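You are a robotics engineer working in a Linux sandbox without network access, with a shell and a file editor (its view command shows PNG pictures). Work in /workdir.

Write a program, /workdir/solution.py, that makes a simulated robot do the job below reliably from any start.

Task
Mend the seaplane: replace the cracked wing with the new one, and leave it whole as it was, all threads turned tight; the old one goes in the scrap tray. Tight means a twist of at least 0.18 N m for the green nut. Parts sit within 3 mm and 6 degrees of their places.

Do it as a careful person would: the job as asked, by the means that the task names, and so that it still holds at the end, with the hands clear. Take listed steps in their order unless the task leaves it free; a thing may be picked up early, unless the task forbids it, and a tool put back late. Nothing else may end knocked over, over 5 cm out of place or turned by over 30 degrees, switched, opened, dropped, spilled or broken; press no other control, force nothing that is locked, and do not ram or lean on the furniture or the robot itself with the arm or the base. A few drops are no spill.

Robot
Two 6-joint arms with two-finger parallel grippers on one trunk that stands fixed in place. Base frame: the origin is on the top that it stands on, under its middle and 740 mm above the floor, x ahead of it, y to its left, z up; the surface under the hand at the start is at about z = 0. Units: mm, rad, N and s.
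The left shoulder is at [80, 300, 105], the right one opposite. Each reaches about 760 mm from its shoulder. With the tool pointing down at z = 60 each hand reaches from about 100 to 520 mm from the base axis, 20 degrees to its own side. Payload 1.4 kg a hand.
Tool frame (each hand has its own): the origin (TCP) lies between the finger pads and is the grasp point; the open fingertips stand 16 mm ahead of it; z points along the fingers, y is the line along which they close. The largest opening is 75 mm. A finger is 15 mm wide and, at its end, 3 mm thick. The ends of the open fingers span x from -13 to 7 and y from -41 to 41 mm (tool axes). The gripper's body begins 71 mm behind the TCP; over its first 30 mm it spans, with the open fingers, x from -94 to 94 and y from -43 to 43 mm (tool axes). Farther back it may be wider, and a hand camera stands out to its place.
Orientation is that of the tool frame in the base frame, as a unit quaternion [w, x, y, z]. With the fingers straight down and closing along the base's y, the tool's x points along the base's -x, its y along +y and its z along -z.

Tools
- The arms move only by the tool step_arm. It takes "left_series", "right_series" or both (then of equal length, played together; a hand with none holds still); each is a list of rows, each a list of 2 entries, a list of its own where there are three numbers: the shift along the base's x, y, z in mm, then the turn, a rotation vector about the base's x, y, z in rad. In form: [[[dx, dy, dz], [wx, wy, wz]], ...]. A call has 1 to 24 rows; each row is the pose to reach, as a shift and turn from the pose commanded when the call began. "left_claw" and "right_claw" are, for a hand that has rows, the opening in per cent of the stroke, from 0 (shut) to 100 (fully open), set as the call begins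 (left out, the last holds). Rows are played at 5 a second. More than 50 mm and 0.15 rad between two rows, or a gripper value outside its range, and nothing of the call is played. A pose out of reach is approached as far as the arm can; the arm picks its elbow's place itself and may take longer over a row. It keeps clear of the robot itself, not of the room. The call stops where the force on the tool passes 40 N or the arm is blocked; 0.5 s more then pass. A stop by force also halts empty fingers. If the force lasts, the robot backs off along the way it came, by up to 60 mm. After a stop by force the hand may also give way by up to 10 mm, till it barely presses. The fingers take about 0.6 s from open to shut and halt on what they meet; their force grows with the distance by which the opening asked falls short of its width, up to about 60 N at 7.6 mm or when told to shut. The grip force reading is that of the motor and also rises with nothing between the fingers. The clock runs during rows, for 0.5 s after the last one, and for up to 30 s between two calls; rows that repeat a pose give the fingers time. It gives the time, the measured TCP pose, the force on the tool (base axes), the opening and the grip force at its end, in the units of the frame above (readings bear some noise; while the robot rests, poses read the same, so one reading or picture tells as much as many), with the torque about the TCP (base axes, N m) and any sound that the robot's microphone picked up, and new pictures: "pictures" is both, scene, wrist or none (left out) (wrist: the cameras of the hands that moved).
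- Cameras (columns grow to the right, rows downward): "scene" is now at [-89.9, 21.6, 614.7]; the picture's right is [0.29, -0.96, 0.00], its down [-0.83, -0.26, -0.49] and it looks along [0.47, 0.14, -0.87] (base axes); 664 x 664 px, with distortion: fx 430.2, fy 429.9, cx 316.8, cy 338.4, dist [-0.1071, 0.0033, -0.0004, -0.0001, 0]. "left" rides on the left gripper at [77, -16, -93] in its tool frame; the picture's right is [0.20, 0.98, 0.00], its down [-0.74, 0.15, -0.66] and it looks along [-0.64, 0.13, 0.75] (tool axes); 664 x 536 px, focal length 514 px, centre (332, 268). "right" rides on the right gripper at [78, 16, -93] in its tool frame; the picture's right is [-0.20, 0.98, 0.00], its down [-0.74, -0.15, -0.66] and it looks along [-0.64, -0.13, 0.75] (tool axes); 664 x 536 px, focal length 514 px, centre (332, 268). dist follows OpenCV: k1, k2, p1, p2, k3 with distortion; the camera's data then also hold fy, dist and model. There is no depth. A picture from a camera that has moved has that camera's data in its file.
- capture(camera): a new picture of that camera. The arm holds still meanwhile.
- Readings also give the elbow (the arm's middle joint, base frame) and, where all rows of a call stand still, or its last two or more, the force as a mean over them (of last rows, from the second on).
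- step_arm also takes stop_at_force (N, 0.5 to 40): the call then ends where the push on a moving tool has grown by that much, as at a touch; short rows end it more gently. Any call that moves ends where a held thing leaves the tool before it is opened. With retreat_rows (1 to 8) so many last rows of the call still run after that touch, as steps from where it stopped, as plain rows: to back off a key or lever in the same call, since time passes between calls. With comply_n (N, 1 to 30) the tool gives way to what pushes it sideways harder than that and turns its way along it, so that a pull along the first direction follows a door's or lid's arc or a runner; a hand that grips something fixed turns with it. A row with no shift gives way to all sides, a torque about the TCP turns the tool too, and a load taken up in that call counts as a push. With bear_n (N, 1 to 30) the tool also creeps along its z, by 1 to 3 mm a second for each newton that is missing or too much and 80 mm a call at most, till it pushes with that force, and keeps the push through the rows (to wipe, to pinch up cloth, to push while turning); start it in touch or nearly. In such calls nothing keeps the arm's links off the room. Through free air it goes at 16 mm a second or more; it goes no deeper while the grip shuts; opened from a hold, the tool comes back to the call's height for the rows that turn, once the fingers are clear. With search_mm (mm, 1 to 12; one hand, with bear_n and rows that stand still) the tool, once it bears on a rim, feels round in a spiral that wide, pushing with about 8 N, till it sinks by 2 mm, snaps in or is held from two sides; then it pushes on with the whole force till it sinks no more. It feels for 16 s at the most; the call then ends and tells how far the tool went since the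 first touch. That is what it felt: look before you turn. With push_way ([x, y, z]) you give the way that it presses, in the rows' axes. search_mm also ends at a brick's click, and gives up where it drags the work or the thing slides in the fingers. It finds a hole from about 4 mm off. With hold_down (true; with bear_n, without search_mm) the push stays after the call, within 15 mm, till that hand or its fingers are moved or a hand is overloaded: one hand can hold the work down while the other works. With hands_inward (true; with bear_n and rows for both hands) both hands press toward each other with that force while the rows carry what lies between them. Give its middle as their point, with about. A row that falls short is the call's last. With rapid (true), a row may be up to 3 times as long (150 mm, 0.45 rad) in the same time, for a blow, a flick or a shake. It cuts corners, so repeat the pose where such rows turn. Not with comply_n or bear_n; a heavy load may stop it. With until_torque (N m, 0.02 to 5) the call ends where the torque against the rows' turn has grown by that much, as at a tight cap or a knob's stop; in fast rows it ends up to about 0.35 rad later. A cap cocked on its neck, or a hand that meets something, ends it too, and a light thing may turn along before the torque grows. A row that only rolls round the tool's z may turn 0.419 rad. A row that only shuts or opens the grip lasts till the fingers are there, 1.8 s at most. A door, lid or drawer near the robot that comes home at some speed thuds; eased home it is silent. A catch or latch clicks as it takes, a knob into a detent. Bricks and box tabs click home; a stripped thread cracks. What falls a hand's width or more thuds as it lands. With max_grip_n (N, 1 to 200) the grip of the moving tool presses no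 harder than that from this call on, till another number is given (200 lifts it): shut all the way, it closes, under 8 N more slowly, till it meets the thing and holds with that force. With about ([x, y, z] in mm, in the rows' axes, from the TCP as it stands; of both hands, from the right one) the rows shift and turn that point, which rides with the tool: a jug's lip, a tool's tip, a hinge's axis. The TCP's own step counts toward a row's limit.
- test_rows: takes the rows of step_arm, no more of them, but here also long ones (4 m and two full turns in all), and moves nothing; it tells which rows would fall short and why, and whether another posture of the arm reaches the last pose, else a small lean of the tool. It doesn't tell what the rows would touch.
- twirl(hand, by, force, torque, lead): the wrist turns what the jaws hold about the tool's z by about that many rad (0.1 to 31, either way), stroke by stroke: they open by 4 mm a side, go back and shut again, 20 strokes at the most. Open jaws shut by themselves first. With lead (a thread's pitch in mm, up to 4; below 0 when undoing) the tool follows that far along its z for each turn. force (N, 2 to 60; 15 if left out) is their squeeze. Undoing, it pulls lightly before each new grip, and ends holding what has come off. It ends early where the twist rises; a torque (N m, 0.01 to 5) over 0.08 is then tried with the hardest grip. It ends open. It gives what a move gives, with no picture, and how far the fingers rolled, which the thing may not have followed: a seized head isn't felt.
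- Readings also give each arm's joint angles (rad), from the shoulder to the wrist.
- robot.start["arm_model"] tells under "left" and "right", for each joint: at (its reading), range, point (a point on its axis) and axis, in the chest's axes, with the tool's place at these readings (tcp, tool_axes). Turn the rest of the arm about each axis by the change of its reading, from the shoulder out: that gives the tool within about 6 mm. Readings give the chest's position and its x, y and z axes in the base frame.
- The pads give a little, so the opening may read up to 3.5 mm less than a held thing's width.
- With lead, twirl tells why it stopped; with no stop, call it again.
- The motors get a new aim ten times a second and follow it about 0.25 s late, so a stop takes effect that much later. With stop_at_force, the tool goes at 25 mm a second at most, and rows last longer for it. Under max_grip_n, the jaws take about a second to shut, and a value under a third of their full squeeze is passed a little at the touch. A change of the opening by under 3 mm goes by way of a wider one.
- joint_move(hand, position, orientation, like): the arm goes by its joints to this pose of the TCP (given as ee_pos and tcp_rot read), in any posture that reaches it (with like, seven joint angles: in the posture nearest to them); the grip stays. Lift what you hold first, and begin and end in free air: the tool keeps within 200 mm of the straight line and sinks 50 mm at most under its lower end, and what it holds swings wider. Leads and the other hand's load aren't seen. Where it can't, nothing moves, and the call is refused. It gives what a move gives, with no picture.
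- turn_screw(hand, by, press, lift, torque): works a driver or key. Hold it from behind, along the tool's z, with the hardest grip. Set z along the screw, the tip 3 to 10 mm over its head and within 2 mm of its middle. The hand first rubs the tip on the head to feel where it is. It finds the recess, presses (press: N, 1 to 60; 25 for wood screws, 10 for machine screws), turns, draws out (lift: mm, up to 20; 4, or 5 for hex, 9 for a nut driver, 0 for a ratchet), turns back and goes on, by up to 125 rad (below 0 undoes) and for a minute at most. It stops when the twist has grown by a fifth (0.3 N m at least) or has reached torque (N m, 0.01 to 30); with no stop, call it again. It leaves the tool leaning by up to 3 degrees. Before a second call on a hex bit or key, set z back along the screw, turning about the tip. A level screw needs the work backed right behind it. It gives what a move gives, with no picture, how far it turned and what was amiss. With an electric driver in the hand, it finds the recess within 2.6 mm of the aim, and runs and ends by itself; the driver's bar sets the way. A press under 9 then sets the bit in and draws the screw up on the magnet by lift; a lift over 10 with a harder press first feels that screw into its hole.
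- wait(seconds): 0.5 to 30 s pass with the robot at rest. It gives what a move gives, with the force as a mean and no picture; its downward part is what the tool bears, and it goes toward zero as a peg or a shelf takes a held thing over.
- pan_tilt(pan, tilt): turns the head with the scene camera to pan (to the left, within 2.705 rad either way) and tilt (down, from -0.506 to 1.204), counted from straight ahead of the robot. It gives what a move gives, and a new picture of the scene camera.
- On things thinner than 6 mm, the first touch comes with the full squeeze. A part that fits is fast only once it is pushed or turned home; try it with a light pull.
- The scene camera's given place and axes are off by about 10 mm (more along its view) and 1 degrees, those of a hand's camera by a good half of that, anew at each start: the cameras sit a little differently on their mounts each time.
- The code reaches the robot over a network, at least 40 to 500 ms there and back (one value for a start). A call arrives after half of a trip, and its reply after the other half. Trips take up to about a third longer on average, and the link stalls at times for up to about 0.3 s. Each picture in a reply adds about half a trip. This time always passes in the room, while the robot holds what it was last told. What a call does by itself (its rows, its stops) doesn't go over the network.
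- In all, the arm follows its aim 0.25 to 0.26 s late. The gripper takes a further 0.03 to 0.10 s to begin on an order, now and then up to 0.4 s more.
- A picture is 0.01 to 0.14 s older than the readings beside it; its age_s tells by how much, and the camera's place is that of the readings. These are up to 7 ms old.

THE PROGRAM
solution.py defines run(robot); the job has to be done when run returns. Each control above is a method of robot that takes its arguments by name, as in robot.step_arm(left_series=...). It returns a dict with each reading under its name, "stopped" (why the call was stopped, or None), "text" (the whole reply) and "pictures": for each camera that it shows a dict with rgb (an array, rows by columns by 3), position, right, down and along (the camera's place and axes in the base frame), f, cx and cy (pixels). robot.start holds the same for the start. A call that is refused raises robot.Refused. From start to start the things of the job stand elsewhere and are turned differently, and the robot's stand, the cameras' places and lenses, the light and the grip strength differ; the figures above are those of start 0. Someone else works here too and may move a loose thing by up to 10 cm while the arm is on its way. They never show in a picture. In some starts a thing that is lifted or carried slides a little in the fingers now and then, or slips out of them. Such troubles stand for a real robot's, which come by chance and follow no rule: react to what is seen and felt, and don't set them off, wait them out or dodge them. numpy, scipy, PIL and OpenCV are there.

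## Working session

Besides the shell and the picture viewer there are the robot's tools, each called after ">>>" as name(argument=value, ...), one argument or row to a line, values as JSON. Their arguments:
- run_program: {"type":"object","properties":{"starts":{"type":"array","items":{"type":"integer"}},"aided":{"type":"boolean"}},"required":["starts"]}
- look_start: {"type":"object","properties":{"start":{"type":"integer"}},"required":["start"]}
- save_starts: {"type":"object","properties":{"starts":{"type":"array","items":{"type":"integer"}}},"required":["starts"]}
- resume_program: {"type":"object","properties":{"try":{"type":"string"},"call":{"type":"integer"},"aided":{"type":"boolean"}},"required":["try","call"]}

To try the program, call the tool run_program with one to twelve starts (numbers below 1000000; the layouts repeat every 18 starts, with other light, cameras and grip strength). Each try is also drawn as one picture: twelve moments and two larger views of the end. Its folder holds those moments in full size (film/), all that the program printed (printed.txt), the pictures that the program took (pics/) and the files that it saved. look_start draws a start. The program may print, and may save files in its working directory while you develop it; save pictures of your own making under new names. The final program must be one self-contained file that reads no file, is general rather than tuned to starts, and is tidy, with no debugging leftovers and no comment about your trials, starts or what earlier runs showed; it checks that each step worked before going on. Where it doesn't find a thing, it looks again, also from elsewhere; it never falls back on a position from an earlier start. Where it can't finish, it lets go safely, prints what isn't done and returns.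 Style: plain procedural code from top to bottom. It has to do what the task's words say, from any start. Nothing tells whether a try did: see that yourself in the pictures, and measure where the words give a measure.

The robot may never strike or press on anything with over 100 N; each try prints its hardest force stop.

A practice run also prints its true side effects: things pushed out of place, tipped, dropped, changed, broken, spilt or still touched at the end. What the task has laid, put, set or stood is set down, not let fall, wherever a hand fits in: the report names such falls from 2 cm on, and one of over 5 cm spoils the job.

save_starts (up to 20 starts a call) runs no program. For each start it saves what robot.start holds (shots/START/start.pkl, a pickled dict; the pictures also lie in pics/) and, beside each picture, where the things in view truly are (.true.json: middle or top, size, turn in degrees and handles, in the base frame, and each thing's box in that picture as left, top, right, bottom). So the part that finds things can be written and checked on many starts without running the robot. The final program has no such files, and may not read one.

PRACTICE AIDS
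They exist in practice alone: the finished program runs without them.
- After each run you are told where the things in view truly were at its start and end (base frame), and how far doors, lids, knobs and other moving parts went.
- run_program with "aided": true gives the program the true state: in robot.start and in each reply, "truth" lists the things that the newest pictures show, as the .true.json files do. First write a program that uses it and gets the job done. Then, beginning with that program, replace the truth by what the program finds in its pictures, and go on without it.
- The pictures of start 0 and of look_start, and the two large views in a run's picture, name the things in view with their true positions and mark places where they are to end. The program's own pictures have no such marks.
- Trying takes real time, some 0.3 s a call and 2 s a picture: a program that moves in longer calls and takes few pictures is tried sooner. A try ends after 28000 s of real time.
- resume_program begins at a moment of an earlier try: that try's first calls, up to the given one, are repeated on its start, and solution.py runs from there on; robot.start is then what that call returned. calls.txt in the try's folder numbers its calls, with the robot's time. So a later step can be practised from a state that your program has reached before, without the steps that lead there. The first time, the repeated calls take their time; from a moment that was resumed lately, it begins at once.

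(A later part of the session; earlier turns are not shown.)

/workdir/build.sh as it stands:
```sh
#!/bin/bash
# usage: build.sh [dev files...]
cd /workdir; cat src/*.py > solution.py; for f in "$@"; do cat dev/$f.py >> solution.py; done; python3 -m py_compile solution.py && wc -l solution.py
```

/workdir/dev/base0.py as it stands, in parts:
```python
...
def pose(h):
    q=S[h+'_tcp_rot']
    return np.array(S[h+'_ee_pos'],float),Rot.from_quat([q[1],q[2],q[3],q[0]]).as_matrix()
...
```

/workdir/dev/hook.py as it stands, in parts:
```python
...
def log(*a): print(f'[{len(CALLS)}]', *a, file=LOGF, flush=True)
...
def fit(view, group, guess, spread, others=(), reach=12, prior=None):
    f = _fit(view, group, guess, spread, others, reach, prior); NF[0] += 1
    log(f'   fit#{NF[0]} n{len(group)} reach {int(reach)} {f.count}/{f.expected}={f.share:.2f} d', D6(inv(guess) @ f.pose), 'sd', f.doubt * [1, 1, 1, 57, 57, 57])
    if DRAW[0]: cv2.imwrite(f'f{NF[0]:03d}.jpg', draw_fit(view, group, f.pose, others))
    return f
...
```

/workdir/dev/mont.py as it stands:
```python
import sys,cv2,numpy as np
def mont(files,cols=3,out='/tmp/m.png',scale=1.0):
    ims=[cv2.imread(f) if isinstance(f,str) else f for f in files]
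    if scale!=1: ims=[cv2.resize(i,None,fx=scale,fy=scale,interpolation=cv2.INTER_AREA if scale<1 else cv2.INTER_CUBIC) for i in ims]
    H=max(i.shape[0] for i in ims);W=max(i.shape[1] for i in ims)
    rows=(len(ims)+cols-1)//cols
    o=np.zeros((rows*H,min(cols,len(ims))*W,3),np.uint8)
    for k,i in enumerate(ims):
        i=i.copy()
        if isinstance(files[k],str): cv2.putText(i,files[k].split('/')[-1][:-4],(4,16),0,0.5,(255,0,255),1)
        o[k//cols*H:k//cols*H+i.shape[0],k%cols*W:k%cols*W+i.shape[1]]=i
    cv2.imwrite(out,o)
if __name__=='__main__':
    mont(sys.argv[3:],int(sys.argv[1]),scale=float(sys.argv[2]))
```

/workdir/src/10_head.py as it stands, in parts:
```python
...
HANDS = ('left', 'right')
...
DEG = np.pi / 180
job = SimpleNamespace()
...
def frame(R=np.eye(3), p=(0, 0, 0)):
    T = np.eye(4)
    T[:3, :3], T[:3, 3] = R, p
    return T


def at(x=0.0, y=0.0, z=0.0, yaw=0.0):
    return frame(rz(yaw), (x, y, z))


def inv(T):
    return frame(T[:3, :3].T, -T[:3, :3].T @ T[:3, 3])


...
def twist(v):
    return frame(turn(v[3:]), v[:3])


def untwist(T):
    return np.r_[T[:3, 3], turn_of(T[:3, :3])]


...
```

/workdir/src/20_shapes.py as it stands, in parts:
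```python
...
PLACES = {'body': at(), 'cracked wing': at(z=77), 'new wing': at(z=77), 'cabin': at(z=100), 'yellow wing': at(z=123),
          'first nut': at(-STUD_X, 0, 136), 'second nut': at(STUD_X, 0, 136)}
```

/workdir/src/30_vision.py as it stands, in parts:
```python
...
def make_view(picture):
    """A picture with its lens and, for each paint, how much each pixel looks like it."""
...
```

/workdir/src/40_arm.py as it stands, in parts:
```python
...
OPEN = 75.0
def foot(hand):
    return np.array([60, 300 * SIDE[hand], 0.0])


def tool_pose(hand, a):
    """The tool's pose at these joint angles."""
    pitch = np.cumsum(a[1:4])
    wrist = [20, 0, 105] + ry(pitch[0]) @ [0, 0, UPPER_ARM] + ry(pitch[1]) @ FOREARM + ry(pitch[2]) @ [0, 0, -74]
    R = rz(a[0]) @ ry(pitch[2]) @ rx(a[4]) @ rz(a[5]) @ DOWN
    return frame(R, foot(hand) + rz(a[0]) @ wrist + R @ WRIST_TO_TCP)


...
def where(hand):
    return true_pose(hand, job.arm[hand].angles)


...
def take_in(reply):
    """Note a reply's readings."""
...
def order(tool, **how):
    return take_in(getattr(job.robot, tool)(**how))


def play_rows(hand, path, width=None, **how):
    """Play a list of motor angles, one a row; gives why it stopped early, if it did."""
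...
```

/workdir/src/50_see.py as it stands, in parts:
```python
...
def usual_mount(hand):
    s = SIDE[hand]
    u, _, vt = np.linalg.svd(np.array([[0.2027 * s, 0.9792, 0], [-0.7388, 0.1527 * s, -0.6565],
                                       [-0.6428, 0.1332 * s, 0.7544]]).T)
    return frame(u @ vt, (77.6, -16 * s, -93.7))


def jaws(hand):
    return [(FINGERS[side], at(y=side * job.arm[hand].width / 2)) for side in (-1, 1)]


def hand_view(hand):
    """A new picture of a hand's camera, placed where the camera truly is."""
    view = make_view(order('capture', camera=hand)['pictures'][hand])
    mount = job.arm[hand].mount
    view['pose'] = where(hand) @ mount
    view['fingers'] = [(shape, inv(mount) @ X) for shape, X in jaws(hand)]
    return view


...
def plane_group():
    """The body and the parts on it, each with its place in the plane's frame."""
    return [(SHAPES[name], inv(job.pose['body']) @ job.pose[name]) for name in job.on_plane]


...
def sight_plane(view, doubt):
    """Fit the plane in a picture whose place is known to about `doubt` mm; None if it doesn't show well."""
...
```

>>> run_program(
  starts=[0,15],
  aided=true,
)

```text
start 0: the program crashed; ended at 21 s after 7 calls; force stops 0; side effects: none; picture: runs/007_start0/film.png
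truly, at the start (base frame, mm): seaplane body middle [259.0, 82.0, 70.0], turned -70.0 degrees; new wing middle [385.0, 329.0, 19.0], turned 33.0 degrees; cabin block middle [228.0, 71.0, 100.0], turned -70.0 degrees; yellow wing middle [228.0, 71.0, 123.0], turned -70.0 degrees; green nut middle [217.0, 102.0, 136.0], turned -70.0 degrees; green nut middle [239.0, 40.0, 136.0], turned -70.0 degrees; cracked wing middle [228.0, 71.0, 77.0], turned -70.0 degrees; scrap top [355.0, -120.0, 4.0], turned -90.0 degrees; wing rest middle [385.0, 329.0, 7.0], turned -57.0 degrees; scrap tray middle [355.0, -120.0, 14.0], turned -90.0 degrees; seaplane leaflet middle [645.0, 175.0, 133.0], turned -87.0 degrees
truly, at the end (base frame, mm): seaplane body middle [259.0, 82.0, 70.0], turned -70.0 degrees; new wing middle [385.0, 329.0, 19.0], turned 33.0 degrees; cabin block middle [228.0, 71.0, 100.0], turned -70.0 degrees; yellow wing middle [228.0, 71.0, 123.0], turned -70.0 degrees; green nut middle [217.0, 102.0, 136.0], turned -70.0 degrees; green nut middle [239.0, 40.0, 136.0], turned -70.0 degrees; cracked wing middle [228.0, 71.0, 77.0], turned -70.0 degrees; scrap top [355.0, -120.0, 4.0], turned -90.0 degrees; scrap tray middle [355.0, -120.0, 14.0], turned -90.0 degrees; wing rest middle [385.0, 329.0, 7.0], turned -57.0 degrees
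EXC ow)
  File "solution.py", line 558, in order
    return take_in(getattr(job.robot, tool)(**how))
  File "solution.py", line 546, in take_in
    q, (w, x, y, z) = reply[hand + '_joint angles'], reply[hand + '_tcp_rot']
                      ~~~~~^^^^^^^^^^^^^^^^^^^^^^^^
KeyError: 'left_joint angles'

Traceback (most recent call last):
  File "solution.py", line 814, in run
    log('END real', round(time.time() - t0), 'cpu', round(time.process_time()), 'sim', job.now['time_s']); pickle.dump(CALLS, open('calls.pkl', 'wb'))
                                                                                       ~~~~~~~^^^^^^^^^^
KeyError: 'time_s'

start 15: the program crashed; ended at 24 s after 7 calls; force stops 0; side effects: none; picture: runs/007_start15/film.png
truly, at the start (base frame, mm): seaplane body middle [384.0, -106.0, 70.0], turned -101.0 degrees; new wing middle [221.0, 155.0, 19.0], turned 0.0 degrees; cabin block middle [352.0, -100.0, 100.0], turned -101.0 degrees; yellow wing middle [352.0, -100.0, 123.0], turned -101.0 degrees; green nut middle [358.0, -67.0, 136.0], turned -101.0 degrees; green nut middle [346.0, -132.0, 136.0], turned -101.0 degrees; cracked wing middle [352.0, -100.0, 77.0], turned -101.0 degrees; scrap top [355.0, -270.0, 4.0], turned -90.0 degrees; scrap tray middle [355.0, -270.0, 14.0], turned -90.0 degrees; wing rest middle [221.0, 155.0, 7.0], turned -90.0 degrees; seaplane leaflet middle [646.0, -41.0, 133.0], turned -94.0 degrees
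truly, at the end (base frame, mm): seaplane body middle [384.0, -106.0, 70.0], turned -101.0 degrees; new wing middle [221.0, 155.0, 19.0], turned 0.0 degrees; cabin block middle [352.0, -100.0, 100.0], turned -101.0 degrees; yellow wing middle [352.0, -100.0, 123.0], turned -101.0 degrees; green nut middle [358.0, -67.0, 136.0], turned -101.0 degrees; green nut middle [346.0, -132.0, 136.0], turned -101.0 degrees; cracked wing middle [352.0, -100.0, 77.0], turned -101.0 degrees; scrap top [355.0, -270.0, 4.0], turned -90.0 degrees; scrap tray middle [355.0, -270.0, 14.0], turned -90.0 degrees; wing rest middle [221.0, 155.0, 7.0], turned -90.0 degrees; seaplane leaflet middle [646.0, -41.0, 133.0], turned -94.0 degrees
EXC ow)
  File "solution.py", line 558, in order
    return take_in(getattr(job.robot, tool)(**how))
  File "solution.py", line 546, in take_in
    q, (w, x, y, z) = reply[hand + '_joint angles'], reply[hand + '_tcp_rot']
                      ~~~~~^^^^^^^^^^^^^^^^^^^^^^^^
KeyError: 'left_joint angles'

Traceback (most recent call last):
  File "solution.py", line 814, in run
    log('END real', round(time.time() - t0), 'cpu', round(time.process_time()), 'sim', job.now['time_s']); pickle.dump(CALLS, open('calls.pkl', 'wb'))
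                                                                                       ~~~~~~~^^^^^^^^^^
KeyError: 'time_s'
```

```bash
cd /workdir; python3 - <<'E'
s=open('src/50_see.py').read()
s=s.replace("""    view = make_view(order('capture', camera=hand)['pictures'][hand])
""","""    play_rows(hand, [job.arm[hand].angles], pictures='wrist')
    view = make_view(job.now['pictures'][hand])
""")
open('src/50_see.py','w').write(s)
E
./build.sh hook e0 e1
```

```text
838 solution.py
```

>>> run_program(
  starts=[0,15],
  aided=true,
)

```text
start 0: the program ran to its end; ended at 122 s after 44 calls; force stops 0; side effects: none; picture: runs/008_start0/film.png
truly, at the start (base frame, mm): seaplane body middle [259.0, 82.0, 70.0], turned -70.0 degrees; new wing middle [385.0, 329.0, 19.0], turned 33.0 degrees; cabin block middle [228.0, 71.0, 100.0], turned -70.0 degrees; yellow wing middle [228.0, 71.0, 123.0], turned -70.0 degrees; green nut middle [217.0, 102.0, 136.0], turned -70.0 degrees; green nut middle [239.0, 40.0, 136.0], turned -70.0 degrees; cracked wing middle [228.0, 71.0, 77.0], turned -70.0 degrees; scrap top [355.0, -120.0, 4.0], turned -90.0 degrees; wing rest middle [385.0, 329.0, 7.0], turned -57.0 degrees; scrap tray middle [355.0, -120.0, 14.0], turned -90.0 degrees; seaplane leaflet middle [645.0, 175.0, 133.0], turned -87.0 degrees
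truly, at the end (base frame, mm): seaplane body middle [259.0, 82.0, 70.0], turned -70.0 degrees; new wing middle [385.0, 329.0, 19.0], turned 33.0 degrees; cabin block middle [228.0, 71.0, 100.0], turned -70.0 degrees; yellow wing middle [228.0, 71.0, 123.0], turned -70.0 degrees; green nut middle [217.0, 102.0, 136.0], turned -70.0 degrees; green nut middle [239.0, 40.0, 136.0], turned -70.0 degrees; cracked wing middle [228.0, 71.0, 77.0], turned -70.0 degrees; scrap top [355.0, -120.0, 4.0], turned -90.0 degrees; wing rest middle [385.0, 329.0, 7.0], turned -57.0 degrees

start 15: the program ran to its end; ended at 123 s after 47 calls; force stops 0; side effects: none; picture: runs/008_start15/film.png
truly, at the start (base frame, mm): seaplane body middle [384.0, -106.0, 70.0], turned -101.0 degrees; new wing middle [221.0, 155.0, 19.0], turned 0.0 degrees; cabin block middle [352.0, -100.0, 100.0], turned -101.0 degrees; yellow wing middle [352.0, -100.0, 123.0], turned -101.0 degrees; green nut middle [358.0, -67.0, 136.0], turned -101.0 degrees; green nut middle [346.0, -132.0, 136.0], turned -101.0 degrees; cracked wing middle [352.0, -100.0, 77.0], turned -101.0 degrees; scrap top [355.0, -270.0, 4.0], turned -90.0 degrees; scrap tray middle [355.0, -270.0, 14.0], turned -90.0 degrees; wing rest middle [221.0, 155.0, 7.0], turned -90.0 degrees; seaplane leaflet middle [646.0, -41.0, 133.0], turned -94.0 degrees
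truly, at the end (base frame, mm): seaplane body middle [384.0, -106.0, 70.0], turned -101.0 degrees; new wing middle [221.0, 155.0, 19.0], turned 0.0 degrees; cabin block middle [352.0, -100.0, 100.0], turned -101.0 degrees; yellow wing middle [352.0, -100.0, 123.0], turned -101.0 degrees; green nut middle [358.0, -67.0, 136.0], turned -101.0 degrees; green nut middle [346.0, -132.0, 136.0], turned -101.0 degrees; cracked wing middle [352.0, -100.0, 77.0], turned -101.0 degrees; scrap top [355.0, -270.0, 4.0], turned -90.0 degrees; scrap tray middle [355.0, -270.0, 14.0], turned -90.0 degrees
```

```bash
cd /workdir; cut -c1-170 runs/008_start0/log.txt; tail -32 runs/008_start15/log.txt | cut -c1-170
```

```text
[0]    fit#1 n6 reach 8 577/700=0.82 d [ 3.82  1.09  1.1   0.   -0.84  1.4 ] sd [0.33 0.75 0.92 0.19 0.18 0.14]
[7]    fit#2 n2 reach 30 124/151=0.82 d [-0.02  1.42  1.14 -0.23 -0.1   0.15] sd [0.12 0.11 0.22 0.12 0.16 0.17]
[7]    fit#3 n6 reach 90 358/437=0.82 d [  6.33 -13.73   7.15  -2.11  -3.78   5.35] sd [0.24 0.17 0.21 0.07 0.07 0.06]
[9]    fit#4 n2 reach 30 117/151=0.77 d [-0.05  1.43  1.27 -0.22 -0.08  0.16] sd [0.11 0.09 0.23 0.12 0.15 0.18]
[9]    fit#5 n6 reach 44 301/343=0.88 d [ 5.62 -3.34  4.74 -0.88 -1.97 -0.3 ] sd [0.4  0.25 0.25 0.12 0.09 0.08]
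[11]    fit#6 n2 reach 30 100/151=0.66 d [-0.05  1.42  1.26 -0.23 -0.07  0.11] sd [0.12 0.09 0.26 0.12 0.16 0.18]
[11]    fit#7 n6 reach 50 261/396=0.66 d [ 0.12 -0.93  0.26 -0.22 -0.28 -0.21] sd [0.24 0.26 0.2  0.13 0.1  0.09]
[13]    fit#8 n2 reach 30 97/151=0.64 d [-0.08  1.42  1.19 -0.2  -0.07  0.18] sd [0.12 0.1  0.27 0.15 0.19 0.17]
[13]    fit#9 n6 reach 21 278/374=0.74 d [-0.62 -0.1  -1.85  0.41 -0.06  0.29] sd [0.32 0.37 0.17 0.17 0.08 0.11]
[15]    fit#10 n2 reach 30 117/151=0.77 d [-0.04  1.42  1.21 -0.23 -0.1   0.12] sd [0.11 0.11 0.25 0.12 0.15 0.17]
[15]    fit#11 n6 reach 24 323/364=0.89 d [ 0.2  -1.44 -0.58 -0.5  -0.42 -0.19] sd [0.2  0.15 0.16 0.07 0.07 0.06]
[17]    fit#12 n2 reach 30 145/151=0.96 d [-0.03  1.44  1.15 -0.24 -0.12  0.18] sd [0.11 0.09 0.2  0.12 0.15 0.16]
[17]    fit#13 n6 reach 21 497/561=0.89 d [-1.36  0.35  0.46 -0.63  0.33  0.33] sd [0.13 0.2  0.11 0.08 0.05 0.07]
[19]    fit#14 n2 reach 30 147/151=0.97 d [-0.01  1.44  1.12 -0.23 -0.13  0.19] sd [0.1  0.09 0.2  0.12 0.15 0.16]
[19]    fit#15 n6 reach 23 402/488=0.82 d [-1.41 -1.74 -0.35 -0.69  0.06 -0.19] sd [0.14 0.15 0.16 0.07 0.07 0.05]
[21]    fit#16 n2 reach 30 147/151=0.97 d [ 0.    1.43  1.16 -0.22 -0.12  0.19] sd [0.1  0.09 0.2  0.12 0.15 0.16]
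[21]    fit#17 n6 reach 21 443/557=0.80 d [-1.22 -0.44 -1.   -0.27 -0.03 -0.07] sd [0.13 0.15 0.14 0.06 0.07 0.05]
[23]    fit#18 n2 reach 30 139/151=0.92 d [-0.02  1.42  1.09 -0.23 -0.13  0.16] sd [0.11 0.09 0.21 0.12 0.15 0.16]
[23]    fit#19 n6 reach 23 428/475=0.90 d [-0.19 -0.62  0.63 -0.65 -0.06 -0.06] sd [0.15 0.16 0.13 0.06 0.06 0.06]
[28]    fit#20 n2 reach 30 134/138=0.97 d [ 1.04 -2.94 -6.74 -0.17 -0.19  0.24] sd [0.1  0.09 0.19 0.12 0.16 0.16]
[28]    fit#21 n6 reach 90 454/499=0.91 d [ 0.9   1.25 10.82 -1.08  2.89 -0.35] sd [0.18 0.19 0.16 0.07 0.07 0.06]
[30]    fit#22 n2 reach 30 100/138=0.72 d [ 1.07 -2.95 -6.76 -0.2  -0.17  0.2 ] sd [0.12 0.11 0.24 0.16 0.18 0.17]
[30]    fit#23 n6 reach 50 285/330=0.86 d [ 3.15 -1.16 -2.11 -0.31 -0.64  0.04] sd [0.34 0.17 0.21 0.08 0.09 0.07]
[32]    fit#24 n2 reach 30 85/138=0.62 d [ 1.04 -2.97 -6.65 -0.18 -0.15  0.16] sd [0.12 0.09 0.25 0.14 0.18 0.19]
[32]    fit#25 n6 reach 52 262/337=0.78 d [-0.79 -0.64  0.74  0.12  0.24  0.33] sd [0.26 0.29 0.22 0.13 0.1  0.07]
[35]    fit#26 n2 reach 30 134/138=0.97 d [ 1.02 -2.95 -6.72 -0.16 -0.21  0.21] sd [0.1  0.09 0.19 0.12 0.16 0.16]
[35]    fit#27 n6 reach 25 423/473=0.89 d [-2.3  -0.1   0.74  0.28  0.54 -0.05] sd [0.13 0.15 0.1  0.06 0.06 0.06]
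[37]    fit#28 n2 reach 30 136/138=0.99 d [ 1.05 -2.94 -6.69 -0.18 -0.19  0.21] sd [0.1  0.09 0.19 0.12 0.16 0.16]
[37]    fit#29 n6 reach 21 499/563=0.89 d [ 3.8   2.39 -0.04 -0.33 -0.29 -0.38] sd [0.14 0.17 0.13 0.06 0.06 0.06]
[39]    fit#30 n2 reach 30 105/138=0.76 d [ 1.12 -2.99 -6.69 -0.2  -0.15  0.17] sd [0.14 0.1  0.21 0.13 0.18 0.16]
[39]    fit#31 n6 reach 23 378/482=0.78 d [ 1.46 -0.45 -0.92 -0.15  0.04  0.17] sd [0.14 0.14 0.16 0.06 0.07 0.05]
[41]    fit#32 n2 reach 30 138/138=1.00 d [ 1.05 -2.93 -6.7  -0.18 -0.19  0.23] sd [0.1  0.09 0.18 0.12 0.16 0.16]
[41]    fit#33 n6 reach 24 481/551=0.87 d [ 0.85  0.15 -1.34 -0.18  0.13 -0.  ] sd [0.13 0.14 0.12 0.06 0.06 0.05]
[43] offsets [ 0.94  0.45  0.38  2.08  0.93 -5.93] [ 1.74  2.01 -1.93  0.95 -2.04  0.66]
[43] misses
 [[ 0.26  0.39 -0.08 -2.4  -0.34 -0.24]
 [ 3.16 -1.    1.65 -3.14 -0.48  0.01]
 [ 1.24 -0.14  0.78 -2.13 -0.56 -0.54]
 [-0.48  0.12 -1.05 -0.85  0.01  0.54]
 [-0.02 -1.36 -1.35 -2.14 -1.02 -0.83]
 [-0.1   2.21  1.54 -3.28  0.18  0.94]
 [-1.81 -0.53 -0.47 -3.17  0.1  -0.61]
 [-2.08  0.62 -1.6  -1.88 -0.02 -0.34]
 [-0.42  0.71  0.84 -2.99 -0.44 -0.33]
 [-1.22 -0.1   1.31 -0.54  1.52  0.38]
 [ 1.89  0.19 -1.55 -0.83  0.16  0.19]
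 [-0.87 -1.24  1.67  0.01  1.14  1.29]
 [-2.91 -1.06  2.47  0.61  2.48  0.18]
 [ 3.61  4.   -0.4  -2.09 -0.68 -0.98]
 [ 1.16  0.04 -0.61 -0.53  0.3   0.53]
 [ 0.92  0.5  -1.86 -0.86  0.47  0.03]]
[43] mounts [array([-1.27,  0.84, -1.08,  0.14, -0.05, -0.26]), array([ 3.15, -3.79,  5.33,  0.15, -0.03, -0.3 ])]
[43] plane [223.28  78.21] -69.4638522038616 [([228.0, 71.0, 123.0], -70.0), ([217.0, 102.0, 136.0], -70.0), ([239.0, 40.0, 136.0], -70.0)]
[44] END real 75 cpu 8 sim 122.0
[36]    fit#29 n6 reach 24 435/479=0.91 d [-0.64 -0.7   0.73 -0.29  0.38  0.04] sd [0.14 0.15 0.12 0.06 0.06 0.07]
[38]    fit#30 n2 reach 30 141/145=0.97 d [-3.01  1.12 -1.75 -0.21  0.02  0.16] sd [0.11 0.09 0.2  0.12 0.15 0.15]
[38]    fit#31 n6 reach 21 497/557=0.89 d [ 0.68 -2.   -2.79 -0.23 -0.44 -0.  ] sd [0.14 0.17 0.13 0.06 0.06 0.06]
[40]    fit#32 n2 reach 30 132/145=0.91 d [-3.03  1.13 -1.72 -0.19  0.02  0.19] sd [0.11 0.09 0.21 0.12 0.16 0.16]
[40]    fit#33 n6 reach 23 365/455=0.80 d [-0.54 -1.39 -0.18 -0.26  0.26  0.17] sd [0.16 0.14 0.16 0.06 0.07 0.05]
[42]    fit#34 n2 reach 30 142/145=0.98 d [-3.01  1.13 -1.77 -0.2   0.02  0.17] sd [0.1  0.09 0.19 0.12 0.16 0.15]
[42]    fit#35 n6 reach 22 431/481=0.90 d [-1.31 -1.2   0.23 -0.44  0.36  0.1 ] sd [0.15 0.19 0.15 0.06 0.07 0.07]
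[44]    fit#36 n2 reach 30 145/145=1.00 d [-2.99  1.14 -1.76 -0.19  0.04  0.19] sd [0.1  0.09 0.19 0.11 0.15 0.15]
[44]    fit#37 n6 reach 23 477/553=0.86 d [ 0.06 -0.72 -0.67 -0.21  0.1   0.02] sd [0.14 0.15 0.13 0.06 0.06 0.05]
[46] offsets [-2.69  0.44 -0.69 -4.62 -0.01  4.17] [-2.95 -0.2   0.79  1.94 -1.94 -1.35]
[46] misses
 [[-0.89 -0.39  0.36 -0.8  -0.11  0.11]
 [-0.5   0.77  1.88 -0.74 -0.15  0.25]
 [-0.19  1.79  0.61  1.07 -0.45  0.65]
 [-0.66  2.   -2.63  1.44  0.46  0.74]
 [ 0.18  0.56 -0.89  0.07  0.09 -0.6 ]
 [ 0.37 -1.    0.75 -1.67 -1.11 -0.12]
 [ 1.34 -1.11 -0.43 -0.76 -1.97 -0.83]
 [ 0.52 -1.12 -1.49 -0.25 -1.11 -0.3 ]
 [-0.16 -0.34  0.3  -1.01 -0.75 -0.53]
 [ 1.03  0.8  -0.65 -0.86  0.01 -0.23]
 [ 0.61  1.32 -0.64  0.22  0.26 -0.45]
 [-0.21  1.01  1.71 -0.03  0.91  0.78]
 [-1.37  0.35  0.93 -2.12  1.92 -0.16]
 [ 0.04  0.27  1.2  -1.35  1.45 -0.05]
 [ 0.55 -1.68 -3.87 -0.61 -1.38 -0.15]
 [-0.08 -1.42 -0.39 -0.67  0.81  0.53]
 [-1.21 -0.61  0.54 -1.52  1.34  0.36]
 [ 0.41 -0.56 -1.11 -0.79  0.45  0.06]]
[46] mounts [array([-3.42,  4.82,  8.  , -0.12, -0.01, -0.2 ]), array([-1.7 , -3.34, -0.46, -0.06, -0.01, -0.26])]
[46] plane [ 354.48 -118.1 ] -104.05199667919655 [([352.0, -100.0, 123.0], -101.0), ([358.0, -67.0, 136.0], -101.0), ([346.0, -132.0, 136.0], -101.0)]
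[47] END real 78 cpu 8 sim 122.3
```

```bash
cd /workdir/runs/008_start0; ls pics | head -8; python3 ../../dev/mont.py 3 0.8 f003.jpg f005.jpg f007.jpg f013.jpg f015.jpg f029.jpg
```

```text
000_left.json
000_left.png
000_right.json
000_right.png
000_scene.json
000_scene.png
010_left.json
010_left.png
```

View /tmp/m.png

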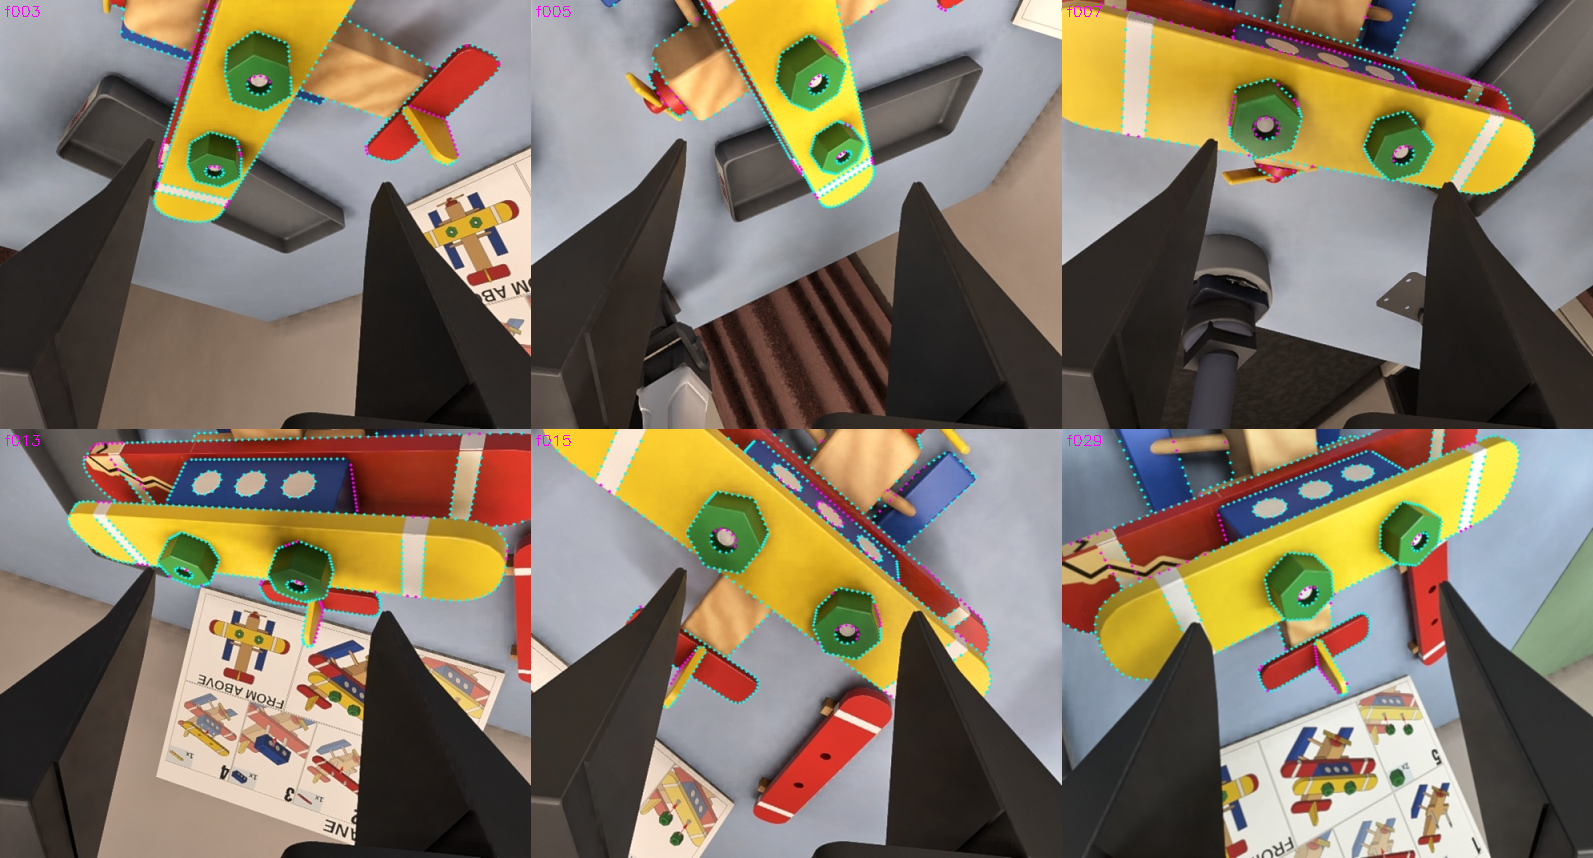

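```bash
cd /workdir; cat runs/008_start0/pics/010_left.json; head -14 runs/008_start0/calls.txt | cut -c1-200; cat > dev/lib.py <<'E'
import glob,pickle,json,time,sys
exec(''.join(open(f).read() for f in sorted(glob.glob('/workdir/src/*.py'))))
np.set_printoptions(precision=2,suppress=True,linewidth=190)
def D6(T): return untwist(T)*[1,1,1,57.3,57.3,57.3]
def fresh():
    job.scene_mount, job.leeway = at(), 30
    job.arm = {hand: SimpleNamespace(offsets=np.zeros(6), play=0.0, angles=np.zeros(6), width=OPEN, mount=usual_mount(hand), load=None, grip=None) for hand in HANDS}
    job.pose = {'robot': at()}
E
cat > dev/t11.py <<'E'
exec(open('/workdir/dev/lib.py').read())
E=pickle.load(open('/workdir/dev/cal.pkl','rb'))
out={}
for run in sorted({e['run'] for e in E}):
    fresh();L=pickle.load(open(run+'/log.pkl','rb'));byi={e['i']:e for e in E if e['run']==run};S=[];M={h:[] for h in HANDS}
    for i,l in enumerate(L):
        take_in(l[2])
        if i in byi:
            e=byi[i];h=e['hand'];arm=job.arm[h]
            v=make_view(dict(e['pic'],rgb=cv2.imread(e['file'])[:,:,::-1]))
            f=fit(dict(v,pose=usual_mount(h),fingers=[]),jaws(h),at(),[4,4,4,.004,.004,.004],reach=30)
            M[h].append((arm.width,f.share,untwist(f.pose)))
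            S.append((h,arm.angles,arm.play,e['T']))
    w=[t for t in e['truth'] if t['name']=='yellow wing'][0];n=[t['centre'][:2] for t in e['truth'] if t['name']=='green nut']
    out[run]=(S,M,at(*((np.sum(n,0)+w['centre'][:2])/3),0,w['yaw']*DEG))
    for h in HANDS: print(run[-7:],h,[(w,np.median([m[2] for m in M[h] if abs(m[0]-w)<12 and m[1]>.4]or[np.zeros(6)],0)*[1,1,1,57,57,57]) for w in (75,45,15)])
pickle.dump(out,open('/workdir/dev/sight.pkl','wb'))
E
cd dev; python3 t11.py
```

```text
{"position": [125.8, 185.2, 280.8], "right": [0.6762, 0.7332, -0.0726], "down": [0.3971, -0.2796, 0.8742], "along": [0.6207, -0.6199, -0.4801], "f": 513.5, "cx": 332.0, "cy": 268.0, "age_s": 0.027}1 3.0 s step_arm
2 7.5 s step_arm
3 9.6 s step_arm
4 14.0 s step_arm
5 18.2 s step_arm
6 20.8 s step_arm
7 22.0 s step_arm
8 25.3 s step_arm
9 26.4 s step_arm
10 29.7 s step_arm
11 30.9 s step_arm
12 33.4 s step_arm
13 34.6 s step_arm
14 38.8 s step_arm
_start0 left [(75, array([-0.2 ,  1.46,  1.46, -0.22, -0.09,  0.15])), (45, array([-0.35,  1.5 ,  1.69, -0.19, -0.04,  0.13])), (15, array([-0.02,  1.4 ,  1.15, -0.18,  0.01,  0.15]))]
_start0 right [(75, array([ 1.04, -2.96, -6.68, -0.18, -0.18,  0.2 ])), (45, array([ 0.65, -3.02, -6.1 , -0.15, -0.13,  0.25])), (15, array([ 1.58, -2.73, -7.49, -0.13, -0.16,  0.31]))]
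_start1 left [(75, array([-3.91,  1.18, -4.98, -0.39, -0.16,  0.17])), (45, array([-3.76,  1.06, -5.05, -0.37, -0.11,  0.06])), (15, array([-3.88,  1.08, -4.75, -0.33, -0.02,  0.05]))]
_start1 right [(75, array([ 2.65,  2.03,  2.64, -0.08, -0.04,  0.01])), (45, array([ 3.03,  2.1 ,  2.02, -0.09, -0.01,  0.02])), (15, array([ 3.35,  2.19,  1.41, -0.09, -0.01, -0.01]))]
start17 left [(75, array([-0.88,  0.33, -4.84, -0.08, -0.15,  0.09])), (45, array([-0.92,  0.36, -4.69, -0.06, -0.09,  0.11])), (15, array([-1.08,  0.38, -4.47, -0.05, -0.06,  0.03]))]
start17 right [(75, array([ 2.5 ,  4.65, -9.07,  0.19, -0.08, -0.  ])), (45, array([ 2.25,  4.73, -8.66,  0.29, -0.05,  0.14])), (15, array([ 2.58,  4.86, -9.16,  0.3 , -0.05,  0.12]))]
_start8 left [(75, array([ 1.16, -2.93, -3.51,  0.02,  0.28, -0.07])), (45, array([ 1.11, -2.96, -3.75,  0.06,  0.21, -0.06])), (15, array([ 2.55, -3.27, -5.86, -0.07,  0.13, -0.08]))]
_start8 right [(75, array([-7.72, -1.01,  3.69, -0.19, -0.07,  0.06])), (45, array([-7.28, -0.93,  3.09, -0.2 , -0.05,  0.06])), (15, array([-7.51, -0.94,  3.25, -0.21, -0.04,  0.  ]))]
```

```bash
cd /workdir; cat > dev/addrun.py <<'E'
exec(open('/workdir/dev/lib.py').read())
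import os
def load(run):
    C=pickle.load(open(run+'/calls.pkl','rb'));files=sorted(f for f in glob.glob(run+'/pics/*.json') if 'true' not in f and '/000_' not in f);k=0
    for i,(tool,how,r) in enumerate(C):
        pic=None
        if how.get('pictures') or tool=='pan_tilt':
            pic=json.load(open(files[k]));pic['rgb']=cv2.imread(files[k][:-4]+'png')[:,:,::-1];pic['cam']=files[k].split('_')[-1][:-5];pic['file']=files[k][:-4]+'png';k+=1
        yield i,tool,how,r,pic
if __name__=='__main__':
  out=pickle.load(open('/workdir/dev/sight.pkl','rb'))
  for run in sys.argv[1:]:
    fresh();S=[];M={h:[] for h in HANDS};s=int(run.split('start')[-1])%18
    tr=json.load(open(f'/workdir/shots/{s}/pics/000_scene.true.json'))['things'];w=[t for t in tr if t['name']=='yellow wing'][0];n=[t['centre'][:2] for t in tr if t['name']=='green nut']
    P=at(*((np.sum(n,0)+w['centre'][:2])/3),0,w['yaw']*DEG);job.on_plane=[n for n in PLACES if n!='new wing']
    for n in job.on_plane: job.pose[n]=P@PLACES[n]
    for i,tool,how,r,pic in load(run):
        take_in(r)
        if pic and pic['cam']!='scene':
            h=pic['cam'];arm=job.arm[h];v=make_view(pic)
            f=fit(dict(v,pose=usual_mount(h),fingers=[]),jaws(h),at(),[4,4,4,.004,.004,.004],reach=30)
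            M[h].append((arm.width,f.share,untwist(f.pose)));mount=inv(f.pose)@usual_mount(h)
            v['pose']=where(h)@mount;v['fingers']=[(sh,inv(mount)@X) for sh,X in jaws(h)]
            f=sight_plane(v,25);f=fit(v,plane_group(),f.pose,[50]*3+[.2]*3,reach=4)
            S.append((h,arm.angles,arm.play,inv(v['pose'])@f.pose))
    out[run]=(S,M,P)
  pickle.dump(out,open('/workdir/dev/sight.pkl','wb'))
E
cat > dev/t12.py <<'E'
exec(open('/workdir/dev/lib.py').read())
out=pickle.load(open('/workdir/dev/sight.pkl','rb'))
mid=at(z=100)
def solve(S,M,P,sm,sk,verbose=False):
    mount={h:inv(twist(np.median([m[2] for m in M[h] if m[0]>60 and m[1]>.4],0)))@usual_mount(h) for h in HANDS}
    def res(x):
        plane=P@at(x[12],x[13],0,x[14]);rows=[]
        for h,a,play,seen in S:
            k=HANDS.index(h);o=x[6*k:6*k+6];g=x[27:]
            b=o+[play*(1+g[0]),g[3]*DEG*np.sin(a[1]),g[4]*DEG*np.cos(a[1]+a[2]),(-.6+g[1])*DEG*np.sin(a[1:4].sum()),(-.6+g[2])*DEG*np.sin(a[4]),0]
            cam=tool_pose(h,a+b)@twist(x[15+6*k:21+6*k])@mount[h]
            rows.append(untwist(inv(plane@mid)@cam@seen@mid)/([.5]*3+[.2*DEG]*3))
        return np.r_[np.ravel(rows),x[:12]/(2.5*DEG),x[12:15]/[30,30,.1],x[15:27]/np.tile(sm,2),x[27:]/sk]
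    r=least_squares(res,np.zeros(32),x_scale='jac');x=r.x;o=r.fun[:6*len(S)].reshape(-1,6)*([.5]*3+[.2]*3)
    print('   rms',np.sqrt((o**2).mean(0)),'plane',x[12:15]*[1,1,57],'mnt',x[15:27]*np.tile([1,1,1,57,57,57],2) if sm[0]>.1 else '','k',x[27:] if sk>.1 else '')
for run,(S,M,P) in out.items():
    print(run[-12:],len(S))
    solve(S,M,P,[.001]*3+[1e-5]*3,.001)
    solve(S,M,P,[.001]*3+[1e-5]*3,1)
    solve(S,M,P,[1]*3+[.01]*3,1)
E
cd dev; python3 addrun.py ../runs/008_start0 ../runs/008_start15; python3 t12.py
```

```text
s/004_start0 60
   rms [0.62 0.57 0.99 0.26 0.22 0.17] plane [-6.72 -3.29  0.71] mnt  k 
   rms [0.65 0.53 0.81 0.24 0.22 0.17] plane [-6.48 -1.4   0.77] mnt  k [ 0.07 -0.04  0.35 -0.64 -0.14]
   rms [0.59 0.52 0.72 0.22 0.21 0.17] plane [-6.37 -0.83  0.7 ] mnt [ 0.4  -0.48  0.05  0.03  0.01  0.39 -0.22  0.3  -0.82  0.01  0.17 -0.14] k [ 0.12 -0.1   0.38 -0.66 -0.42]
s/004_start1 60
   rms [0.62 0.75 0.73 0.21 0.2  0.12] plane [ 0.29 -3.84 -0.63] mnt  k 
   rms [0.58 0.6  0.68 0.21 0.21 0.12] plane [ 0.28 -5.36 -0.58] mnt  k [-0.23 -0.28 -0.36  0.53  0.13]
   rms [0.47 0.5  0.61 0.16 0.12 0.12] plane [ 0.59 -4.18 -0.68] mnt [ 0.09 -0.72 -0.47  0.13  0.2   0.17 -0.2   0.43 -0.23 -0.04 -0.13 -0.08] k [-0.25 -0.05 -0.21  0.45  0.14]
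/004_start17 60
   rms [1.01 0.69 1.05 0.19 1.28 0.65] plane [ 4.31 -3.88 -0.75] mnt  k 
   rms [1.   0.7  0.98 0.19 1.28 0.65] plane [ 5.23 -4.27 -0.8 ] mnt  k [-0.08 -0.26  0.16  0.42 -1.21]
   rms [0.97 0.64 0.95 0.2  1.27 0.65] plane [ 4.72 -4.14 -0.84] mnt [ 0.19 -0.44 -0.94 -0.07  0.16  0.03 -0.05  0.43  1.42  0.09  0.18 -0.09] k [-0.12 -0.37 -0.09  0.39 -0.99]
s/004_start8 60
   rms [0.58 0.58 0.63 0.26 0.22 0.15] plane [-2.77 -3.84  0.61] mnt  k 
   rms [0.56 0.58 0.62 0.26 0.22 0.15] plane [-2.54 -4.58  0.62] mnt  k [-0.01 -0.01  0.02  0.22 -0.03]
   rms [0.39 0.42 0.55 0.14 0.12 0.14] plane [-2.5  -5.04  0.61] mnt [-0.26 -0.22  0.12 -0.06 -0.58  0.08  0.03  0.33 -0.74  0.18 -0.03  0.01] k [ 0.02 -0.04 -0.02  0.18 -0.17]
s/008_start0 16
   rms [0.99 0.67 0.83 0.36 0.21 0.18] plane [-7.97 -1.12  0.5 ] mnt  k 
   rms [0.85 0.6  0.86 0.3  0.21 0.18] plane [-6.77  1.27  0.82] mnt  k [-0.12 -0.58  0.61 -0.45 -0.54]
   rms [0.52 0.51 0.74 0.24 0.22 0.19] plane [-6.99  3.07  1.09] mnt [ 0.71 -0.48 -0.63 -0.06 -0.    0.42  0.48  0.46  1.19 -0.03  0.11 -0.21] k [ 0.04 -0.43  0.75 -0.68 -0.24]
/008_start15 18
   rms [0.41 0.54 0.73 0.26 0.23 0.12] plane [17.35  6.46 -2.94] mnt  k 
   rms [0.39 0.58 0.69 0.21 0.2  0.12] plane [17.24  8.28 -2.93] mnt  k [-0.11  0.25  0.46 -0.24  0.14]
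   rms [0.25 0.25 0.56 0.14 0.15 0.1 ] plane [17.36  9.01 -2.93] mnt [-0.02 -0.62 -0.98 -0.01 -0.3  -0.05 -0.15  0.77 -0.14 -0.   -0.08 -0.14] k [-0.01  0.18  0.54 -0.28 -0.09]
```

```bash
cd /workdir/dev; cat > t13.py <<'E'
exec(open('/workdir/dev/lib.py').read())
out=pickle.load(open('/workdir/dev/sight.pkl','rb'))
mid=at(z=100)
def solve(S,M,P,h,sb,sl,sm=[1]*3+[.01]*3):
    S=[s for s in S if s[0]==h]
    mount=inv(twist(np.median([m[2] for m in M[h] if m[0]>60 and m[1]>.4],0)))@usual_mount(h)
    def res(x):
        rows=[];F=frame(p=foot(h))
        for _,a,play,seen in S:
            b=x[:6]+[play,x[18]*DEG*np.sin(a[1]),x[19]*DEG*np.cos(a[1]+a[2]),(-.6+x[20])*DEG*np.sin(a[1:4].sum()),(-.6+x[21])*DEG*np.sin(a[4]),0]
            cam=F@twist(x[6:12])@inv(F)@tool_pose(h,a+b)@twist(x[12:18])@mount
            rows.append(untwist(inv(P@mid)@cam@seen@mid)/([.5]*3+[.2*DEG]*3))
        return np.r_[np.ravel(rows),x[:6]/(2.5*DEG),x[6:12]/sb,x[12:18]/sm,x[18:]/sl]
    r=least_squares(res,np.zeros(22),x_scale='jac',loss='soft_l1',f_scale=2);x=r.x;o=r.fun[:6*len(S)].reshape(-1,6)*([.5]*3+[.2]*3)
    print('  ',h[0],round(r.cost),'rms',1.48*np.median(abs(o),0),'off',x[:6]/DEG,'base',x[6:11]*[1,1,1,57,57] if sb[0]>.1 else '','k',x[18:] if sl>.1 else '')
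for run,(S,M,P) in out.items():
    print(run[-12:],len(S))
    for h in HANDS:
        solve(S,M,P,h,[.001]*3+[1e-5]*3,.001)
        solve(S,M,P,h,[10]*3+[.02,.02,1e-5],.001)
E
python3 t13.py
```

```text
s/004_start0 60
   l 272 rms [1.2  1.29 2.62 0.22 0.17 0.25] off [ 0.42  2.16 -1.45  2.01  1.48 -5.64] base  k 
   l 21 rms [0.18 0.3  0.17 0.07 0.07 0.05] off [ 0.11  0.7   0.33  2.23  0.4  -5.23] base [12.83 -3.19 -1.59  0.43 -1.26] k 
   r 69 rms [0.35 0.35 0.53 0.09 0.14 0.17] off [ 0.63  0.89 -0.12  0.37 -1.98  1.21] base  k 
   r 23 rms [0.25 0.26 0.27 0.08 0.08 0.07] off [ 0.38  0.9   0.02  0.39 -0.98  1.14] base [ 4.67 -0.75  0.01 -0.34 -1.13] k 
s/004_start1 60
   l 93 rms [0.56 0.34 0.91 0.2  0.15 0.12] off [ 1.59  0.51  0.57  1.46 -1.29  0.18] base  k 
   l 20 rms [0.19 0.21 0.2  0.07 0.06 0.06] off [ 1.12  0.88  0.18  1.67 -2.25  0.66] base [ 7.91  3.55 -1.11  0.3  -1.21] k 
   r 95 rms [0.71 0.77 0.35 0.14 0.28 0.15] off [-1.71  0.31  0.31  1.55  1.13  0.61] base  k 
   r 21 rms [0.2  0.42 0.12 0.07 0.08 0.09] off [-0.1   0.18  0.03  1.84  1.45 -0.77] base [10.66 -3.96 -1.62 -0.23 -0.51] k 
/004_start17 60
   l 83 rms [0.6  0.74 0.79 0.13 0.16 0.12] off [0.2  0.32 0.21 0.73 1.01 1.17] base  k 
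   l 24 rms [0.26 0.2  0.27 0.06 0.06 0.1 ] off [-0.48  0.71  0.05  0.92  0.29  1.86] base [ 7.7   3.51 -0.38  0.16 -1.05] k 
   r 322 rms [0.85 1.07 0.6  0.23 0.11 0.26] off [-2.17  0.84 -0.16  3.2   0.49  1.3 ] base  k 
   r 216 rms [0.22 0.39 0.19 0.07 0.09 0.09] off [-0.43  0.66 -0.24  3.62  0.97 -0.28] base [14.55 -3.56 -2.77 -0.3  -0.89] k 
s/004_start8 60
   l 121 rms [1.07 0.42 1.11 0.12 0.18 0.14] off [ 1.72  1.15 -0.31  2.32 -0.5  -1.09] base  k 
   l 19 rms [0.27 0.14 0.2  0.07 0.09 0.08] off [ 0.97  0.2   0.47  2.6  -1.14 -0.27] base [10.86  0.11 -1.42  0.42 -0.75] k 
   r 72 rms [0.53 0.54 0.82 0.14 0.17 0.19] off [-0.01  0.    0.3   0.22 -0.29 -1.51] base  k 
   r 24 rms [0.21 0.42 0.24 0.12 0.06 0.11] off [ 0.36  0.68 -0.49  0.63  0.33 -1.94] base [ 4.53 -4.44 -1.61 -0.22 -0.88] k 
s/008_start0 16
   l 93 rms [1.17 0.57 1.47 0.41 0.16 0.25] off [ 0.7   2.26 -2.48  3.05  1.14 -5.9 ] base  k 
   l 9 rms [0.22 0.49 0.16 0.03 0.09 0.05] off [-0.2   1.05 -0.01  2.45  0.5  -4.98] base [13.72 -2.99 -2.37  0.19 -1.39] k 
   r 21 rms [0.42 0.27 0.94 0.2  0.32 0.15] off [ 0.61  0.93 -0.76  0.89 -1.89  1.1 ] base  k 
   r 5 rms [0.24 0.45 0.18 0.05 0.04 0.13] off [ 0.19  0.89  0.4   0.25 -0.84  1.23] base [ 4.48  0.64  1.16 -0.12 -1.28] k 
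/008_start15 18
   l 126 rms [1.7  0.8  1.64 0.55 0.51 0.2 ] off [-2.17 -3.29  5.84 -6.98  0.89  6.04] base  k 
   l 8 rms [0.17 0.17 0.26 0.07 0.04 0.09] off [ 0.14  1.33 -1.38 -4.04 -0.5   4.52] base [-19.12   4.8   -0.77   0.03  -0.97] k 
   r 49 rms [0.88 0.43 1.12 0.15 0.21 0.13] off [-0.17  1.54 -2.11  3.07 -2.02 -1.12] base  k 
   r 6 rms [0.29 0.21 0.15 0.06 0.09 0.07] off [ 0.16  1.05  0.25  2.38 -1.48 -1.51] base [11.44  0.87 -1.77  0.   -1.33] k 
```

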